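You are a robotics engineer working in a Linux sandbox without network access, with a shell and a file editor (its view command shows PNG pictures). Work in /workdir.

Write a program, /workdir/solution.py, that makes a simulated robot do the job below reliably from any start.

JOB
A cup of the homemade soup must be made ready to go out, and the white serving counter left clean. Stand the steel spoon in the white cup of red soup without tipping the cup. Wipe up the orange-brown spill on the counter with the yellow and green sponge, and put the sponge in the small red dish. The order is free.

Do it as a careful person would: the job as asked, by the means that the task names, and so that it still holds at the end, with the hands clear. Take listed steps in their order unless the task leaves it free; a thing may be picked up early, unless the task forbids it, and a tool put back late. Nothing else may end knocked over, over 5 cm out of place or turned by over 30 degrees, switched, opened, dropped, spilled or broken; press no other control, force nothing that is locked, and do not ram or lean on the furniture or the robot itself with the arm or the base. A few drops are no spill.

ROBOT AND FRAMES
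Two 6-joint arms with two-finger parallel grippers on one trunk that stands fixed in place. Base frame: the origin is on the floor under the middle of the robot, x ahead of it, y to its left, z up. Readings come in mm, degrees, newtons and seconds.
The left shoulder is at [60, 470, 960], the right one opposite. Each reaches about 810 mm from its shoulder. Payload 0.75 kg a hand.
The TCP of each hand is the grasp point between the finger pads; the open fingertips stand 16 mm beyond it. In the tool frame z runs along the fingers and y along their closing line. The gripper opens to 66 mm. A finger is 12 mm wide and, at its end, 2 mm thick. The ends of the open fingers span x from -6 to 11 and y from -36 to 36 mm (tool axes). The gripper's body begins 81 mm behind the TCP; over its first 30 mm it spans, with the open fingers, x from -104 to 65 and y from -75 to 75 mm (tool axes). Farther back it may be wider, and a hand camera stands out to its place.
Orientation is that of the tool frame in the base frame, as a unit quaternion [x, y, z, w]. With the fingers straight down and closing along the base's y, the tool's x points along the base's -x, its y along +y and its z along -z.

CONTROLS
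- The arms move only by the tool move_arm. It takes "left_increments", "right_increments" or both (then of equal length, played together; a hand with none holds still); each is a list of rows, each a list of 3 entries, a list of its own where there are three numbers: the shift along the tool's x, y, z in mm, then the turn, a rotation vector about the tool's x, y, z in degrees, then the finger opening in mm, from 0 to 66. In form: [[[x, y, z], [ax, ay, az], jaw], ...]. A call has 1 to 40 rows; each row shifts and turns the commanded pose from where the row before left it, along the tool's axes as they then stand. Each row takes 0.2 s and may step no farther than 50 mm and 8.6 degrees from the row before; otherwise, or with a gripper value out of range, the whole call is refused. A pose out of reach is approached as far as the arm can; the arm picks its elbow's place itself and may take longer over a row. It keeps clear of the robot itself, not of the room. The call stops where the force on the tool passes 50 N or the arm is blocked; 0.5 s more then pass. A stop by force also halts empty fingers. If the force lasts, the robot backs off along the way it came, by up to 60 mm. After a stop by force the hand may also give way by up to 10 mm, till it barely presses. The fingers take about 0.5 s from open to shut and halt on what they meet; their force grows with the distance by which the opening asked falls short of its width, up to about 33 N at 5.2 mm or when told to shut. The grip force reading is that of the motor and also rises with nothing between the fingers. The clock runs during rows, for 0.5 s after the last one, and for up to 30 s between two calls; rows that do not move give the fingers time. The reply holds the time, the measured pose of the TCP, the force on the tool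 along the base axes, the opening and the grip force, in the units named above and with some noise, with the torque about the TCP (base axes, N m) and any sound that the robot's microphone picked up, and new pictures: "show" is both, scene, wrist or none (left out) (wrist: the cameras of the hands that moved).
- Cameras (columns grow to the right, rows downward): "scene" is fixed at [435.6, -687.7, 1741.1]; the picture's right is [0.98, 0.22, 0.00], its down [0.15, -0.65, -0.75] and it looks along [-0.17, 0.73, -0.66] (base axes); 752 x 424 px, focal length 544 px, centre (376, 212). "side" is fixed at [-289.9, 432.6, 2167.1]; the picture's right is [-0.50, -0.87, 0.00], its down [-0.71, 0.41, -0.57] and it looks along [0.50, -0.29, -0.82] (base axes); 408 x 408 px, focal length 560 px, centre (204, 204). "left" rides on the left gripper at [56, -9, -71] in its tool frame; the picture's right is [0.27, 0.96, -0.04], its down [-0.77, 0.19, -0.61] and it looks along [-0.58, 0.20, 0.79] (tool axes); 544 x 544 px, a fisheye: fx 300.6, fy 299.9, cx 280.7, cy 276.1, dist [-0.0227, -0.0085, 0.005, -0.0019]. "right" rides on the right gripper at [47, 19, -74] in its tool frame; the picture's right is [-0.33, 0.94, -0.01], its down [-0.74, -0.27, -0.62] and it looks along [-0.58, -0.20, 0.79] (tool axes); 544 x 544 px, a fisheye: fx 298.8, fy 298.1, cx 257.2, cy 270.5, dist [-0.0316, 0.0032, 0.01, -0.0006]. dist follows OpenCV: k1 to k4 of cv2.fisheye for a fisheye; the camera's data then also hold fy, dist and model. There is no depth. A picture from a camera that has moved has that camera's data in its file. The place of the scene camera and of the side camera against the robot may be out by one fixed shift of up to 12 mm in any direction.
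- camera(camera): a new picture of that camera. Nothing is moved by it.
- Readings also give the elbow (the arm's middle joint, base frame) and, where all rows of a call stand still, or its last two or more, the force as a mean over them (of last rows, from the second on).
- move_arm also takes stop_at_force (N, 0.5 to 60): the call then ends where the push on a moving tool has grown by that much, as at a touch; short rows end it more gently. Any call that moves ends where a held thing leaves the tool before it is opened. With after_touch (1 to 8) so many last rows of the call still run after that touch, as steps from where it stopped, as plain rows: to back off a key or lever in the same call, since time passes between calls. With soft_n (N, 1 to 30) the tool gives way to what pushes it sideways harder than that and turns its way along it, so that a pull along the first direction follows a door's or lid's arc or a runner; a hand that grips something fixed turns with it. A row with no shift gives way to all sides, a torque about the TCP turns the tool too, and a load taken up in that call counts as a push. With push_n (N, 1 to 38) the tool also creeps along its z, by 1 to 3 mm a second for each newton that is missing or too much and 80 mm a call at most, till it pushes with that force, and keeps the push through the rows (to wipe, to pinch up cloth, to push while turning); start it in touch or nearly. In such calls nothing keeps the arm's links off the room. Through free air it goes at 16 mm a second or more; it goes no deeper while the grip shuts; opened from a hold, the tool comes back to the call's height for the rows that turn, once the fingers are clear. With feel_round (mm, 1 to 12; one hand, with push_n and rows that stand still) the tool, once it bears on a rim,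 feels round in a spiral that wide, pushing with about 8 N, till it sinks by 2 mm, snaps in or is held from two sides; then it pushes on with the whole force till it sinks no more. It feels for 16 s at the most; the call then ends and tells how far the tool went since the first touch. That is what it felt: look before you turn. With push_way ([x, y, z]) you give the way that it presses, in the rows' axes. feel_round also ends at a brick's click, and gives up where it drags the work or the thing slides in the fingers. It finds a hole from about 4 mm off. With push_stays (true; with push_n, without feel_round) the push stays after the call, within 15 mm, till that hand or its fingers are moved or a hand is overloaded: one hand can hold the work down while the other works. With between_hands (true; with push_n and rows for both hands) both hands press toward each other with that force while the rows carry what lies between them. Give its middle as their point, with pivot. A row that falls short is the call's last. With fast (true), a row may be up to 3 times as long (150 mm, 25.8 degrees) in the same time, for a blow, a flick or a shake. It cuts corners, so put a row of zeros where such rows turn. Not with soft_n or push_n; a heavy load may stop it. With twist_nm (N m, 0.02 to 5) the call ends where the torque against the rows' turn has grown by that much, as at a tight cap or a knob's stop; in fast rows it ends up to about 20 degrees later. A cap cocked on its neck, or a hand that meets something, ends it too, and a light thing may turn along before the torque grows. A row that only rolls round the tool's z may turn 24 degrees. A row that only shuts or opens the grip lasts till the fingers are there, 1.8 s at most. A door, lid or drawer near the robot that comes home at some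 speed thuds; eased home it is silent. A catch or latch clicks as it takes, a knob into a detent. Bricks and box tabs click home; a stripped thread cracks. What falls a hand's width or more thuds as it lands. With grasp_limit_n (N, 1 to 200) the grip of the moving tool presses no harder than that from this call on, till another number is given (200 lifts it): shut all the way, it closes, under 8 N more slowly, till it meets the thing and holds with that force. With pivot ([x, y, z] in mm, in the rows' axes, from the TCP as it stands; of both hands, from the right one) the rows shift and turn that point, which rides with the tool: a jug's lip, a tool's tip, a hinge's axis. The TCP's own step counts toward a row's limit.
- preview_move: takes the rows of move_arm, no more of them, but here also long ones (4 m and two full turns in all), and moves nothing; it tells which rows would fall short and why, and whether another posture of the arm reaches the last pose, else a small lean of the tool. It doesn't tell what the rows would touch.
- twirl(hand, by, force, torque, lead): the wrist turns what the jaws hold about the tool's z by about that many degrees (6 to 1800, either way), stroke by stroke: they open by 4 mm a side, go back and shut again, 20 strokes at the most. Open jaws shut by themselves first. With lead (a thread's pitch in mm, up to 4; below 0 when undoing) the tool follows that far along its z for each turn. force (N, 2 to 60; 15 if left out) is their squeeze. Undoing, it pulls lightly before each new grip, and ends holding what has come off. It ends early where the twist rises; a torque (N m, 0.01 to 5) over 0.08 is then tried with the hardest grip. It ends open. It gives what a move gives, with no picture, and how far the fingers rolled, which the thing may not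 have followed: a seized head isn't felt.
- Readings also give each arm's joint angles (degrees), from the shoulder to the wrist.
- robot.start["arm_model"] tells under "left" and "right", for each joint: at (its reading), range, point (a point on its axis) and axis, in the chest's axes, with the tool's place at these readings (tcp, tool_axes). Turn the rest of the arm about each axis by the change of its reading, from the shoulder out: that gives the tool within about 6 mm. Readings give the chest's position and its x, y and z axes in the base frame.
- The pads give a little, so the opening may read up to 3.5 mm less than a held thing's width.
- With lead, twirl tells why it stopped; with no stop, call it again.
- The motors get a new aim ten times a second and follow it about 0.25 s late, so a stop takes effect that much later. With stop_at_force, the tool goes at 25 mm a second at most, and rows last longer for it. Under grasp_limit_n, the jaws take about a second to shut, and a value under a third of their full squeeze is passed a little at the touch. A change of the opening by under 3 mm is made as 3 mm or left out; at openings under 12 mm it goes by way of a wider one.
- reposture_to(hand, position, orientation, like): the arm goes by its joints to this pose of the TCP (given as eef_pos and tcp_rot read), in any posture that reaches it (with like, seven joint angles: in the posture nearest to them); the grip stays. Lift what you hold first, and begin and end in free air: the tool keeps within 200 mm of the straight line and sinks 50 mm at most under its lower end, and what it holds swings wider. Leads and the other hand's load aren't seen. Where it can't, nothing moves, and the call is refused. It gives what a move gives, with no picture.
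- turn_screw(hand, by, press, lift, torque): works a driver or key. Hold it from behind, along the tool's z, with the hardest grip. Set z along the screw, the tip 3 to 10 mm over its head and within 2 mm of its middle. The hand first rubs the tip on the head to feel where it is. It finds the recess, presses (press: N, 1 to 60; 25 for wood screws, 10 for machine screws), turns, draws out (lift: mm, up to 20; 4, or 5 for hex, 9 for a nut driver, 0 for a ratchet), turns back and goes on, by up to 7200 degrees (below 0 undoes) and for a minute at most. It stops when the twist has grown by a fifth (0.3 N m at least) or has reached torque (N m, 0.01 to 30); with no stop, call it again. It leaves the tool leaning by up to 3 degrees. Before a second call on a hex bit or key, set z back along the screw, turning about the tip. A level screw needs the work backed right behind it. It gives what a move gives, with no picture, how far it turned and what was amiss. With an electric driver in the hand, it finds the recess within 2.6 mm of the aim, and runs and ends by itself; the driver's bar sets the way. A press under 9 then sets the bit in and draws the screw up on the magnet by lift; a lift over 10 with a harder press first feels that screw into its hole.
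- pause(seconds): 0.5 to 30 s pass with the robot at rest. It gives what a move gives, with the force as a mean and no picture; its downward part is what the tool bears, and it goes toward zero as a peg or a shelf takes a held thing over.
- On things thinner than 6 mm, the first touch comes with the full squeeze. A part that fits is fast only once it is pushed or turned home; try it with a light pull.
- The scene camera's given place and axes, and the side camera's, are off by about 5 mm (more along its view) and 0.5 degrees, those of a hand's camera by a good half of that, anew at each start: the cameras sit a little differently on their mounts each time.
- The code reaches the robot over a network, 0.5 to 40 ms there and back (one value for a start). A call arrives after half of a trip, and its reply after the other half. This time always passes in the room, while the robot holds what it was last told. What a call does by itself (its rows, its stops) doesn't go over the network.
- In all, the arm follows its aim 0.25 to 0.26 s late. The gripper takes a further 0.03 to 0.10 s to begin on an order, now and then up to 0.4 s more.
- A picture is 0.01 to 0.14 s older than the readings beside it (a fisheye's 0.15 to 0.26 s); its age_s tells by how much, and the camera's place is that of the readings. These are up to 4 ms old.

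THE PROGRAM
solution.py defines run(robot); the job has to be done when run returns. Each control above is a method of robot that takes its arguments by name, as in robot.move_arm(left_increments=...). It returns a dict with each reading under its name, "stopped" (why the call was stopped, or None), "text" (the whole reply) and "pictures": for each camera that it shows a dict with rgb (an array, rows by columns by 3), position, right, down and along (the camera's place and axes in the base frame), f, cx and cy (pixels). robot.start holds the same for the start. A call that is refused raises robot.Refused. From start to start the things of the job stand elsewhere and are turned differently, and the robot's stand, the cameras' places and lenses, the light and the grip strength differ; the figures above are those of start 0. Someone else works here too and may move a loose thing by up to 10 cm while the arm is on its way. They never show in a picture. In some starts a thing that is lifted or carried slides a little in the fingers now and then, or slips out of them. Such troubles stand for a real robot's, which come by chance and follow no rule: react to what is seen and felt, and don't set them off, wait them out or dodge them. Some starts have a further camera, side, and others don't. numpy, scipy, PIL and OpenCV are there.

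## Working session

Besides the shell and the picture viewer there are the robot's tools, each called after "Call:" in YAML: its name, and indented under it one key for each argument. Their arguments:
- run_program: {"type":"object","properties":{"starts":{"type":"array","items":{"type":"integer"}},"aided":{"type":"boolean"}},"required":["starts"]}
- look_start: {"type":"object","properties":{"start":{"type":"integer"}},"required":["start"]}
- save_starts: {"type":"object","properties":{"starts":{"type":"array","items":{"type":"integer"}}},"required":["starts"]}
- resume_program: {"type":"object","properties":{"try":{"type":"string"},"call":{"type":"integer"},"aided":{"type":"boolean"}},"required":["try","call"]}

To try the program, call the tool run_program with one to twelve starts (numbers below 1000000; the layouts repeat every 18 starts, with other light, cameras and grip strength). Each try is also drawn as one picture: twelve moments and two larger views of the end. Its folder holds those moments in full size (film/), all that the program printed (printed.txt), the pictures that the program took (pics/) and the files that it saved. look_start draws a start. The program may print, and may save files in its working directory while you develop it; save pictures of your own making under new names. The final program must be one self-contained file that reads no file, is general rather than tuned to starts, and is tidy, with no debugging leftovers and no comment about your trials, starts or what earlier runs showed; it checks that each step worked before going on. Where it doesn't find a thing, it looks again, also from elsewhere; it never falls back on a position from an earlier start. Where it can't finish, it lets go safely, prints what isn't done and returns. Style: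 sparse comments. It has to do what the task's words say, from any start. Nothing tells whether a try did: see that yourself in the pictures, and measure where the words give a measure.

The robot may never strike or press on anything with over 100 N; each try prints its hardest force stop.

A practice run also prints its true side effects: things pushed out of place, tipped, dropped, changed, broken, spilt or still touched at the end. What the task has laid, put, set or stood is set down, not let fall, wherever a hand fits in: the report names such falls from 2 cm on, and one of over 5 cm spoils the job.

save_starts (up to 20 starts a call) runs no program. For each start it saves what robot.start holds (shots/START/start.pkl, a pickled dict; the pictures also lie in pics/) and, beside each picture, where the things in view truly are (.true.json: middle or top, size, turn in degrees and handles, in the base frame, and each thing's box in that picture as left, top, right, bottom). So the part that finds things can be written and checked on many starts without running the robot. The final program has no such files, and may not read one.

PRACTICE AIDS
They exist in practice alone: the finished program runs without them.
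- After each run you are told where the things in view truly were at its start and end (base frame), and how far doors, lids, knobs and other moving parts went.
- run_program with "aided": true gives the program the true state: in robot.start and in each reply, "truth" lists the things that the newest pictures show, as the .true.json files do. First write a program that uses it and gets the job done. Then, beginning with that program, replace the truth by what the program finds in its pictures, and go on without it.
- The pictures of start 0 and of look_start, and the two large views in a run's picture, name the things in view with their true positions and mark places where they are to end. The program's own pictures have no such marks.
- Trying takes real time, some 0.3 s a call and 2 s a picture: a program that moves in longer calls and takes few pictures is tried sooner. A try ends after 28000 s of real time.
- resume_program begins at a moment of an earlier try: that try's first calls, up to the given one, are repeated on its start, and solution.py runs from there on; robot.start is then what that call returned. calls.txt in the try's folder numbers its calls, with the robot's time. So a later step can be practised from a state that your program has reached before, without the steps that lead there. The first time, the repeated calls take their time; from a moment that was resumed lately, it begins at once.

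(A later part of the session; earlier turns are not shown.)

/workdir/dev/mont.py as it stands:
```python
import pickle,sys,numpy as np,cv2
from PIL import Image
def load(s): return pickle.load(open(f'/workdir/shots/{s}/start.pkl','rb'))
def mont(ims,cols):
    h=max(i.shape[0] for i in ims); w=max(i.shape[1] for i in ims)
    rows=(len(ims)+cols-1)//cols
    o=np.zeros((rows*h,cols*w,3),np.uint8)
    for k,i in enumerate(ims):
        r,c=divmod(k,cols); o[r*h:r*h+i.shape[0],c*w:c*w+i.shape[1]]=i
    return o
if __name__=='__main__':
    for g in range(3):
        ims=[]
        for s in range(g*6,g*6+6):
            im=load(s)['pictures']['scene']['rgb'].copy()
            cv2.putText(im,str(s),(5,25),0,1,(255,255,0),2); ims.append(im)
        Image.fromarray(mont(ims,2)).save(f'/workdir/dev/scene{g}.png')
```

```bash
cd /workdir && cat src/50_sponge.py src/60_spoon.py src/70_run.py
```

```text
# ---------------------------------------------------------------- the sponge

GRIP_DEPTH = 23.0       # fingertips below the sponge's top
SQUEEZE = 40.0


class Wiper:
    """Takes the sponge, wipes with it and puts it in the dish."""

    def __init__(self, scene):
        self.scene, self.arm = scene, None
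        self.sole = None        # the middle of the held sponge's underside, in the tool frame
        self.sizes = {}
        self.clean = self.stowed = False

    def load(self):
        return [self.sole + [x, y, z] for x in (-52, 52) for y in (-37, 37) for z in (0, -35)]

    def check_hold(self):
        if self.arm.grip < 1.5:
            self.arm.play([], rest=2)
        if self.arm.grip < 1.5:
            self.sole = None
            raise Trouble("the sponge has slipped out")

    def survey(self):
        scene = self.scene
        self.arm = scene.nearest_arm(*(scene.need(name) for name in ("sponge", "spill", "dish")))
        scene.make_room(self.arm)
        scene.measure(self.arm, "dish", [(170, 0, 0, 0), (150, 35, 20, 0), (150, -35, 5, 15)])
        self.sizes["dish"] = scene.things["dish"].size
        if not self.inspect():
            scene.search("spill")
            self.inspect()

    def inspect(self):
        """Look over the spill's place with the empty hand; tells whether a stain is there."""
        place = self.scene.place("spill")
        return self.note_stains(self.scene.view_of(self.arm, place, 140), 110)

    def note_stains(self, view, radius):
        stains = find_stains(view, self.scene.place("spill"), radius, 8)
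        note("stains", [(len(s.points), s.centre) for s in stains])  #DEV
        if stains:
            points = np.concatenate([stain.points for stain in stains])
            self.scene.things["spill"] = Stain(extent(points)[0], points)
        return bool(stains)

    def take(self):
        scene, arm = self.scene, self.arm
        gauge = scene.measure(arm, "sponge", [(130, 0, 10, 0)])
        sponge = scene.things["sponge"]
        overview = gauge.sightings[-1][0]
        bearing = yaw_of(sponge.centre - arm.shoulder)
        yaw = bearing + wrap(sponge.yaw - bearing, 180)
        for height in (80, 45, 30, 30, 30, 30):
            before, yaw = sponge.centre, yaw + wrap(sponge.yaw - yaw, 180)
            p, R = upright(arm, sponge.centre + UP * height, [PAD_X, 0, 0], yaw, room=2)
            arm.travel(p, R, scene.level + min(height + 10, 80))
            arm.settle(p, R, 4, 2)
            if not gauge.add(arm.look()):
                raise Trouble("the sponge is not under the hand")
            sponge = scene.things["sponge"]
            if height == 30 and apart(before, sponge.centre) < 4:
                break
        else:
            raise Trouble("the sponge does not stay in its place")
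        self.sizes["sponge"] = sponge.size
        self.straddle(sponge, yaw + wrap(sponge.yaw - yaw, 180), overview)
        arm.set_jaw(SQUEEZE, 5)
        self.sole = arm.R.T @ (UP * (scene.level - arm.p[2])) + [PAD_X, 0, 0]
        arm.rise(35)
        self.check_hold()

    def straddle(self, sponge, yaw, overview):
        """The sponge is as wide as the open fingers, so they are worked over it like a shoehorn:
        one goes down beside it and pushes it along while the other rolls down over the far edge."""
        arm, ground = self.arm, self.scene.place("sponge")
        image = balanced(overview, ground, 130)

        def room(way):
            strip = [ground + way * d + heading(yaw) * s for d in range(45, 100, 6) for s in range(-45, 46, 15)]
            reach = arm.margin(sponge.centre + way * 30, turn(np.cross(way, UP) * 16) @ facing(yaw))
            return np.mean(sample(image, overview.project(strip)).min(axis=1) > 0.4) + min(reach, 5) / 10

        way = max((heading(yaw + 90), heading(yaw - 90)), key=room)
        R = upright(arm, sponge.centre + way * 28, [0, 0, 0], yaw, room=2)[1]

        def pose(roll, along, depth):
            rolled, half = turn(np.cross(way, UP) * roll) @ R, OPEN / 2 * np.sign(way @ R[:, 1])
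            first_tip = sponge.centre + way * (along - OPEN / 2) - UP * depth
            return first_tip - rolled @ [PAD_X, -half, TIP], rolled

        arm.settle(*pose(16, -8, -6))
        arm.settle(*pose(16, -8, 11), within=2)
        for stage in ((16, 3, 12), (11, 7, 13), (6, 10, 14), (0, 14, 16), (0, 20, 17), (0, 26, 19)):
            arm.nudge(*pose(*stage), step=4)
        for _ in range(3):
            self.loosen()
            arm.settle(*pose(0, 27, GRIP_DEPTH), tries=3)
            if self.depth_in_hand(arm.look()) > GRIP_DEPTH - 7:
                return
        self.withdraw()
        raise Trouble("the fingers did not get down beside the sponge")

    def depth_in_hand(self, view):
        """How far the undented top of the sponge stands up between the open fingers; 0 if it is not there."""
        image = balanced(view, at_height(self.arm.p, self.scene.level), 130)
        green = blobs(greenness(image) > np.maximum(0.02, 0.15 * image[..., 1]), 5000)
        if not green:
            return 0.0
        rays = view.rays(border(max(green, key=np.sum))) @ view.axes.T
        origin, size = view.place + self.arm.mount, self.sizes["sponge"]

        def misses(x):
            points = origin + rays * ((x[2] - origin[2]) / np.maximum(rays[:, 2], 0.05))[:, None]
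            return replace(SPONGE, centre=x[:3], yaw=x[3], size=size).distance(points)

        fit = least_squares(misses, [PAD_X, 0, TIP - GRIP_DEPTH, 0], loss="soft_l1")
        note("in hand", fit.x, np.percentile(np.abs(misses(fit.x)), [50, 90, 98]))  #DEV
        return TIP - fit.x[2] if np.percentile(np.abs(misses(fit.x)), 98) < 4.5 and abs(fit.x[1]) < 5 else 0.0

    def loosen(self):
        """A brief squeeze: the fingers open faster than the foam follows, which frees it."""
        self.arm.set_jaw(OPEN - 8, 2)
        self.arm.set_jaw(OPEN, 2)

    def withdraw(self):
        """Leave the sponge where it stands, though it clings between the open fingers."""
        arm = self.arm
        p, R = arm.p, arm.R
        arm.set_jaw(OPEN)
        self.sole = None
        for height in (7, 14, 21):
            arm.settle(p + UP * height, R, 2.5, 2)
            self.loosen()
        arm.settle(p + UP * 36, R, 4, 2)
        for _ in range(3):
            if self.depth_in_hand(arm.look()) < 1:
                break
            self.loosen()
        arm.rise(60)

    def glance(self, points, toward):
        """A picture of some points past the held sponge, taken from over the counter."""
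        arm, middle = self.arm, points.mean(axis=0)
        free, best = free_sight(arm, SQUEEZE, self.load()), None
        way, now = unit(at_height(toward - middle, 0)), yaw_of(-arm.R[:, 0])
        for distance, height, yaw, out in product((70, 100, 130, 160), (80, 120, 160), range(0, 360, 15), (0, 15, 30)):
            place = at_height(middle + way * distance, self.scene.level + height)
            R = leaning(arm, place, yaw, out)
            p = place - R @ self.sole
            if arm.margin(p, R) > 5:
                merit = share_seen(arm, free, points, p, R) - abs(wrap(yaw - now)) / 1500 - height / 1500 - out / 300
                if best is None or merit > best[0]:
                    best = merit, p, R
        if best is None:
            raise Trouble("there is no place to look from")
        note("glance", best[0])  #DEV
        arm.travel(best[1], best[2], self.scene.level + 75, self.load())
        view = arm.look()
        self.check_hold()
        return view

    def wipe(self):
        scene, arm = self.scene, self.arm
        stain, place = scene.things["spill"], scene.place("spill")
        yaw = yaw_of(-arm.R[:, 0])
        radius = np.clip(max(apart(point, place) for point in stain.points[::5]) - 8, 18, 45)
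        far = place + unit(at_height(place - arm.shoulder, 0)) * radius
        R = upright(arm, far + UP * 10, self.sole, yaw, room=3)[1]
        p = place - R @ self.sole
        arm.travel(p + UP * 25, R, scene.level + 25, self.load())
        arm.settle(p - UP * 2, R, 2, 3)
        for angle in range(0, 721, 45):
            arm.nudge(p + heading(angle) * radius - UP * 3, R, step=8)
            note("w", arm.p - p, arm.aim[0][2] - arm.reading[0][2], arm.grip)  #DEV
            self.check_hold()
        arm.nudge(p - UP * 3, R, step=8)
        arm.rise(45)
        self.check_hold()
        rim = np.array([place + heading(a) * (radius + 25) for a in range(0, 360, 20)])
        self.clean = not self.note_stains(self.glance(rim, scene.place("dish")), 90)

    def put_away(self):
        scene, arm = self.scene, self.arm
        gauge = Gauge(scene, arm, "dish", self.sizes["dish"])
        for _ in range(4):
            before = scene.things["dish"]
            if gauge.add(self.glance(before.outline(), scene.place("spill"))):
                if apart(before.centre, scene.things["dish"].centre) < 8:
                    break
            else:
                scene.pick_out("dish", scene.fixed_views())
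        else:
            raise Trouble("the dish is not to be seen")
        dish = scene.things["dish"]
        bearing = yaw_of(dish.centre - arm.shoulder)
        floor = scene.place("dish") + UP * 4
        R = upright(arm, floor + UP * 35, self.sole, bearing + wrap(dish.yaw - bearing, 180), room=2)[1]
        p = floor - R @ self.sole
        arm.travel(p + UP * 30, R, scene.level + 34, self.load())
        arm.settle(p + UP * 18, R, 2, 3)
        self.check_hold()
        arm.settle(p, R, 2, 3)
        scene.things["sponge"] = replace(scene.things["sponge"], centre=floor + UP * SPONGE.height, yaw=dish.yaw)
        self.withdraw()

    def is_in_dish(self):
        scene = self.scene
        place = scene.place("dish")
        view = scene.view_of(self.arm, place, 150)
        sponge, dish = find_slab(view, SPONGE, place + UP * 4, 200), scene.things["dish"]
        if not sponge:
            return False
        note("in dish", sponge[0].centre - dish.centre, dish.distance(sponge[0].outline()).max())  #DEV
        scene.things["sponge"] = sponge[0]
        return dish.distance(sponge[0].outline()).max() < -1

    def work(self):
        if "dish" not in self.sizes:
            self.survey()
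        if self.sole is None:
            self.stowed = False
            self.take()
        for _ in range(4):
            if not self.clean:
                self.wipe()
        self.put_away()
        self.stowed = self.is_in_dish()
        self.clean = not self.inspect()
        if not (self.clean and self.stowed):
            raise Trouble("the check after wiping failed")


# ---------------------------------------------------------------- the spoon

SPOON_JAW = 36.0
HANDLE_GRIP = 32.0      # from the spoon's middle toward the handle's end
SPOON_SLOPE = 51.0      # a little steeper than it comes to rest in the cup
CUP_RADIUS, CUP_HEIGHT = 48.0, 71.0


class Server:
    """Takes the spoon by its handle and stands it in the cup."""

    def __init__(self, scene):
        self.scene, self.arm = scene, None
        self.held = None        # the middle and the axes of the held spoon, in the tool frame
        self.sizes = {}
        self.done = False

    def load(self):
        middle, axes = self.held
        return [middle + axes @ [x, y, z] for x, side in ((-90, 7), (45, 24), (90, 24)) for y in (-side, side)
                for z in (-9, 9)]

    def clearance(self, p, R):
        """The least distance of the hand, but for its fingertips, from the cup and the counter."""
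        fingers = np.r_[finger_points(SPOON_JAW, -1), finger_points(SPOON_JAW, 1)]
        corners = np.r_[BODY, (BODY[:-2] + BODY[2:]) / 2, fingers]
        points = p + corners @ R.T - self.scene.place("cup")
        from_cup = np.maximum(np.hypot(points[:, 0], points[:, 1]) - CUP_RADIUS, points[:, 2] - CUP_HEIGHT)
        return min(from_cup.min(), points[corners[:, 2] < 0, 2].min())

    def best_release(self, arm, middle, axes):
        """Cost and pose for holding the spoon in the cup, leaning as it will rest; None if out of reach."""
        cup, tip, best = self.scene.place("cup"), middle + axes[:, 0] * SPOON_LENGTH / 2, None
        for roll, yaw in product((0, -20, 20, -40, 40, -60, 60, -80, 80, -110, 110), range(0, 360, 15)):
            if best and best[0] < abs(roll) / 10:
                break
            R = turn([0, 0, yaw]) @ turn([0, SPOON_SLOPE, 0]) @ turn([roll, 0, 0]) @ axes.T
            p = cup + heading(yaw) * 13 + UP * 11 - R @ tip
            margin = min(arm.margin(p, R), arm.margin(p + UP * 85, R))
            if margin > 4 and self.clearance(p, R) > 6:
                cost = abs(roll) / 10 + max(0, 18 - margin) / 2 + max(0, 20 - self.clearance(p, R)) / 2
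                if best is None or cost < best[0]:
                    best = cost, p, R
        return best

    def grasp_pose(self, spoon, style):
        pitch, roll, flip = style
        R = turn(heading(spoon.yaw) * roll) @ facing(spoon.yaw, pitch) @ turn([0, 0, flip])
        return at_height(spoon.centre, self.scene.level + 8) - heading(spoon.yaw) * HANDLE_GRIP - R @ [PAD_X, 0, 9], R

    def best_grasp(self, arm):
        """Cost and style of the grasp from which the spoon can best be stood in the cup."""
        spoon, best = self.scene.things["spoon"], (np.inf, None)
        for flip, roll, pitch in product((0, 180), (0, -8, 8, -16, 16), (0, -10, 10, -20, 20, -30, 30)):
            p, R = self.grasp_pose(spoon, (pitch, roll, flip))
            margin, clearance = min(arm.margin(p - UP * 15, R), arm.margin(p + UP * 45, R)), self.clearance(p, R)
            cost = abs(pitch) / 8 + abs(roll) / 2 + flip / 20 + max(0, 12 - margin) / 2 + max(0, 20 - clearance) / 2
            if margin > 3 and clearance > 4 and cost < best[0]:
                release = self.best_release(arm, R.T @ (self.scene.place("spoon") + UP * 9 - p),
                                            R.T @ turn([0, 0, spoon.yaw]))
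                if release and cost + release[0] < best[0]:
                    best = cost + release[0], (pitch, roll, flip)
        return best

    def prepare(self):
        scene = self.scene
        scene.need("cup"), scene.need("spoon")
        self.arm = min(scene.arms, key=lambda arm: (self.best_grasp(arm)[0], apart(arm.shoulder, scene.place("spoon"))))
        scene.make_room(self.arm)
        scene.level_doubt = max(scene.level_doubt, 6.0)
        scene.measure(self.arm, "cup", [(160, 0, 10, 0), (130, 40, 30, 0), (130, -30, 15, 22), (130, 10, 15, -22)])
        self.sizes["cup"] = scene.things["cup"].size

    def spot(self, view, radius, yaw=None):
        """Update the spoon's place from a picture; tells by how much that changed it."""
        before, spoon = self.scene.things["spoon"], find_spoon(view, self.scene.place("spoon"), radius, yaw)
        note("spoon", spoon)  #DEV
        if not spoon:
            return None
        self.scene.things["spoon"] = spoon
        return apart(before.centre, spoon.centre) + abs(wrap(before.yaw - spoon.yaw))

    def take(self):
        scene, arm = self.scene, self.arm
        for distance in (170, 115, 115, 115):
            change = self.spot(scene.view_of(arm, scene.place("spoon"), distance, scene.things["spoon"].yaw), 130)
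            if change is None:
                del scene.things["spoon"]
                raise Trouble("the spoon is not where it was seen")
            if distance < 170 and change < 12:
                break
        style = self.best_grasp(arm)[1]
        note("style", arm.name, style)  #DEV
        if style is None:
            raise Trouble("the spoon is out of this hand's reach")
        p, R = self.grasp_pose(scene.things["spoon"], style)
        arm.travel(p + UP * 45, R, scene.level + 45)
        if self.spot(arm.look(), 16, scene.things["spoon"].yaw) is None:
            raise Trouble("the spoon is not under the hand")
        spoon = scene.things["spoon"]
        p, R = self.grasp_pose(spoon, style)
        arm.jaw = SPOON_JAW
        arm.settle(p + UP * 20, R, 2, 3)
        self.touch_down(p, R)
        arm.set_jaw(0, 5)
        note("shut", arm.p - p, arm.opening)  #DEV
        R = arm.R
        ground = arm.p[2] + TIP * R[2, 2] + min(-2 * R[2, 0], 7.5 * R[2, 0])
        along = unit(R.T @ heading(spoon.yaw) * [1, 0, 1])
        across = np.array([0, np.sign(R[:, 1] @ heading(spoon.yaw + 90)), 0])
        self.held = (R.T @ (at_height(spoon.centre, ground + 9) - arm.p) * [1, 0, 1],
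                     np.c_[along, across, np.cross(along, across)])
        arm.look()  #DEV
        self.check_hold()
        arm.rise(50)
        self.check_hold()

    def touch_down(self, p, R):
        """Lower the fingertips until they stop on the counter, and ease the pressure again."""
        arm, stalls = self.arm, 0
        while stalls < 2:
            height, lead = arm.p[2], arm.reading[0][2] - arm.aim[0][2]
            if height < p[2] - 20 or lead > 30:
                raise Trouble("the counter is not felt where it was seen")
            arm.play([(arm.aim[0] + at_height(0.5 * (p - arm.p), -3), arm.aim[1])], rest=1)
            stalls = stalls + 1 if height - arm.p[2] < 0.6 and height < p[2] + 12 else 0
        arm.play([(arm.aim[0] + UP * 3, arm.aim[1])])

    def check_hold(self):
        note("hold", self.arm.opening, self.arm.grip)  #DEV
        if not 2.5 < self.arm.opening < 16:
            self.held = None
            raise Trouble("the spoon is not in the fingers")

    def glance(self, release, earlier):
        """A picture of the soup past the shut fingers, if possible with the hand turned as for letting go."""
        scene, arm = self.scene, self.arm
        soup, (middle, _) = scene.things["cup"], self.held
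        free, load, best = free_sight(arm, arm.opening, self.load()), np.array(self.load()), None
        turns = [(release, 0.0)] + [(turn([0, 0, a]) @ release, 0.15) for a in (-35, 35)] + [(arm.R, 0.25)]
        for (R, cost), distance, yaw, height in product(turns, (40, 80, 120, 160), range(0, 360, 20), (18, 60)):
            p = scene.place("cup") + heading(yaw) * distance - R @ middle
            p[2] = scene.level + CUP_HEIGHT + height - (np.r_[load, BODY] @ R[2]).min()
            if arm.margin(p, R) < 5:
                continue
            sight = p + R @ arm.lens.place - soup.centre
            merit = (share_seen(arm, free, soup.outline(), p, R) - cost - norm(sight) / 1500
                     - 3 * max(0.0, 0.75 - unit(sight)[2]) - max(0.0, scene.overhang(p + R @ middle) - 25) / 120
                     - sum(max(0.0, 1 - norm(p - other) / 60) * 0.3 for other in earlier))
            if best is None or merit > best[0]:
                best = merit, p, R
        if best is None:
            raise Trouble("there is no place to look from")
        note("glance", best[0], best[1] - soup.centre)  #DEV
        earlier.append(best[1])
        arm.travel(best[1], best[2], scene.level + CUP_HEIGHT + 18, load, step=25, swing=6)
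        view = arm.look()
        self.check_hold()
        return view

    def stand(self):
        scene, arm = self.scene, self.arm
        gauge, stations = Gauge(scene, arm, "cup", self.sizes["cup"]), []
        for _ in range(6):
            before, release = scene.place("cup"), self.best_release(arm, *self.held)
            if release is None:
                raise Trouble("the cup is out of reach")
            if not gauge.add(self.glance(release[2], stations), 0.35):
                scene.pick_out("cup", scene.fixed_views())
            elif len(gauge.sightings) >= 2 and apart(before, scene.place("cup")) < 8:
                break
        else:
            raise Trouble("the cup is not to be seen")
        p, R = release[1] + scene.place("cup") - before, release[2]
        note("release", release[0], arm.joints(p, R))  #DEV
        arm.travel(p + UP * 80, R, scene.level + CUP_HEIGHT + 12, self.load(), step=25, swing=6)
        arm.settle(p + UP * 72, R, 3, 3)
        arm.look()  #DEV
        self.check_hold()
        for height in (45, 20, 8):
            arm.nudge(p + UP * height, R, step=8)
        arm.settle(p, R, 3, 2)
        truly("down", arm.p + arm.R @ self.held[0] - scene.place("cup"))  #DEV
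        arm.set_jaw(18, 3)
        arm.set_jaw(SPOON_JAW, 3)
        self.held = None
        arm.play([(arm.aim[0] - R[:, 2] * 55 + UP * 10, arm.aim[1])], step=8)
        truly("away")  #DEV

    def work(self):
        if self.held is None:
            self.prepare()
            self.take()
        self.stand()
        self.arm.rise(60)
        self.scene.view_of(self.arm, self.scene.things["cup"].centre, 200)
        self.done = True


# ---------------------------------------------------------------- the job

def run(robot):
    scene = Scene(robot)
    wiper, server = Wiper(scene), Server(scene)
    wiper.work()
    server.work()
```

```bash
cd /workdir && cat dev/wrap.py dev/lib.py dev/show.py; ls dev runs
```

```text
# ======== development wrapper
import pickle as _pk
np.set_printoptions(precision=1, suppress=True, linewidth=200)
_run = run
class _Spy:
    def __init__(s, robot):
        s._r, s.start, s.Refused, s.log, s.truth = robot, robot.start, robot.Refused, [('start', {}, robot.start)], {}
        s._t(robot.start)
    def _t(s, r):
        for t in r.get('truth') or []:
            if 'top' not in t: s.truth[t['name']] = t
    def __getattr__(s, n):
        f = getattr(s._r, n)
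        def g(**k):
            r = f(**k); s.log.append((n, k, r)); s._t(r)
            if r.get('stopped'): print('  [%d %s]' % (len(s.log) - 1, r['stopped'][11:].split(';')[0]))
            for l in r['text'].split('\n'):
                if any(w in l for w in ('sound', 'heard', 'short', 'reach')): print('  [call %d: %s]' % (len(s.log) - 1, l[:200]))
            return r
        return g
def run(robot):
    global SPY
    SPY = _Spy(robot)
    try: _run(SPY)
    finally: _pk.dump(SPY.log, open('log.pkl', 'wb'))
def _f(x):
    if isinstance(x, (float, np.floating)): return '%.2f' % x if abs(x) < 10 else '%.1f' % x
    if isinstance(x, np.ndarray): return '[' + ' '.join('%.1f' % v for v in x.ravel()) + ']'
    if isinstance(x, (list, tuple)): return '(' + ' '.join(map(_f, x)) + ')'
    if isinstance(x, Spoon): return _f((x.centre, x.yaw, x.score))
    return str(x)
_NOTES = open('notes.txt', 'w')
_print = print
def print(*a):
    _print(*a, file=_NOTES, flush=True)
    if not str(a[0]).startswith('  ['): _print(*a)
def note(*a): _print(len(SPY.log) - 1, *map(_f, a), file=_NOTES, flush=True)
def truly(tag, *a):
    if not SPY.truth: return
    for c in ('scene', 'side'):
        if c in SPY.start['pictures']: SPY.camera(camera=c)
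    t, c = SPY.truth.get('soup spoon'), SPY.truth.get('soup cup')
    if t and c: note('TRUE', tag, np.array(t['centre']) - at_height(c['centre'], c['foot_top_z'][0]), t['yaw'], t['tilt'], 'believed', *a)
import glob,types,sys,pickle,os
import numpy as np
sys.path.insert(0,'/workdir/dev')
from geo import truth,load,mont
from PIL import Image
np.set_printoptions(precision=1,suppress=True,linewidth=200)
S=types.ModuleType('S'); sys.modules['S']=S
exec(compile(''.join(open(f).read() for f in sorted(glob.glob('/workdir/src/*.py'))),'S','exec'),S.__dict__)
S.note=lambda *a:None
from S import *
class Fake:
    def __init__(s,d): s.start=d
def runlog(n,s='*'):
    d=glob.glob(f'/workdir/runs/{n:03d}_start{s}')[0]; return pickle.load(open(d+'/log.pkl','rb'))
def save(ims,cols): Image.fromarray(mont([np.clip(i,0,255).astype(np.uint8) for i in ims],cols)).save('/workdir/dev/a.png')
def views(L,name):
    st=dict(L[0][2]); 
    if name not in st['pictures']: st['pictures']={name:next(r['pictures'][name] for _,_,r in L if name in r['pictures'])}
    a=Arm(Fake(st),name); V={}
    for i,(nm,k,r) in enumerate(L):
        if name+'_eef_pos' in r: a._read(r)
        if name in r['pictures']: V[i]=View(r['pictures'][name],a)
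    return a,V
import sys,pickle,glob,numpy as np,cv2
from PIL import Image
from mont import mont
# show.py RUN cam size cols [calls...]
n,_,st=sys.argv[1].partition('_'); d=glob.glob(f'/workdir/runs/{int(n):03d}_start{st or chr(42)}')[0]; L=pickle.load(open(d+'/log.pkl','rb'))
cams=sys.argv[2].split(','); size=float(sys.argv[3]); cols=int(sys.argv[4]); sel=sys.argv[5:]
P=[(i,r['pictures'][c]['rgb']) for i,(n,k,r) in enumerate(L) for c in cams if c in (r.get('pictures') or {})]
print([i for i,_ in P])
if sel and ':' in sel[0]: P=eval(f'P[{sel[0]}]')
elif sel: P=[p for p in P if str(p[0]) in sel]
ims=[]
for i,im in P:
    im=cv2.resize(np.array(im),None,fx=size,fy=size,interpolation=cv2.INTER_AREA); cv2.putText(im,str(i),(3,18),0,.6,(255,255,0),2); ims.append(im)
Image.fromarray(mont(ims,cols)).save('/workdir/dev/a.png')
dev:
a.png
e1.py
e2.py
e3.py
e4.py
e5.py
e6.py
e7.py
geo.py
kin.py
lib.py
mont.py
old_core.py
old_fit.py
scene0.png
scene1.png
scene2.png
show.py
t1.py
t2.py
t3.py
t4.py
t5.py
t6.py
t7.py
t8.py
wrap.py
xlib.py

runs:
002_start0
003_start1
004_start1
005_start1
006_start1
007_start1
008_start0
009_start11
009_start15
009_start2
010_start0
011_start0
013_start0
```

```bash
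cd /workdir/dev && python3 show.py 13 left 0.6 4 46 72 75 78 98 102 105; ls ../runs/013_start0 ../runs/013_start0/film; sed -n 70,110p ../runs/013_start0/calls.txt
```

```text
[0, 3, 6, 9, 12, 15, 18, 22, 26, 46, 75, 78, 98, 102, 105]
../runs/013_start0:
calls.txt
film
film.png
log.pkl
notes.txt
pics
printed.txt
solution.py

../runs/013_start0/film:
00_0s.png
01_14s.png
02_26s.png
03_37s.png
04_48s.png
05_60s.png
06_70s.png
07_81s.png
08_98s.png
09_110s.png
10_123s.png
11_133s.png
70 82.6 s move_arm
71 84.1 s move_arm
72 85.3 s move_arm
73 89.7 s move_arm
74 90.5 s move_arm
75 90.5 s camera
76 97.7 s move_arm
77 98.4 s move_arm
78 98.4 s camera
79 101.0 s move_arm
80 102.0 s move_arm
81 103.1 s move_arm
82 104.1 s move_arm
83 105.0 s move_arm
84 106.4 s move_arm
85 107.4 s move_arm
86 108.4 s move_arm
87 109.9 s move_arm
88 111.1 s move_arm
89 112.0 s move_arm
90 113.0 s move_arm
91 113.9 s move_arm
92 115.0 s move_arm
93 116.0 s move_arm
94 121.7 s move_arm
95 122.7 s move_arm
96 123.8 s move_arm
97 124.6 s move_arm
98 124.6 s camera
99 126.0 s move_arm
100 128.3 s move_arm
101 129.1 s move_arm
102 129.1 s camera
103 132.3 s move_arm
104 133.1 s move_arm
105 133.1 s camera
```

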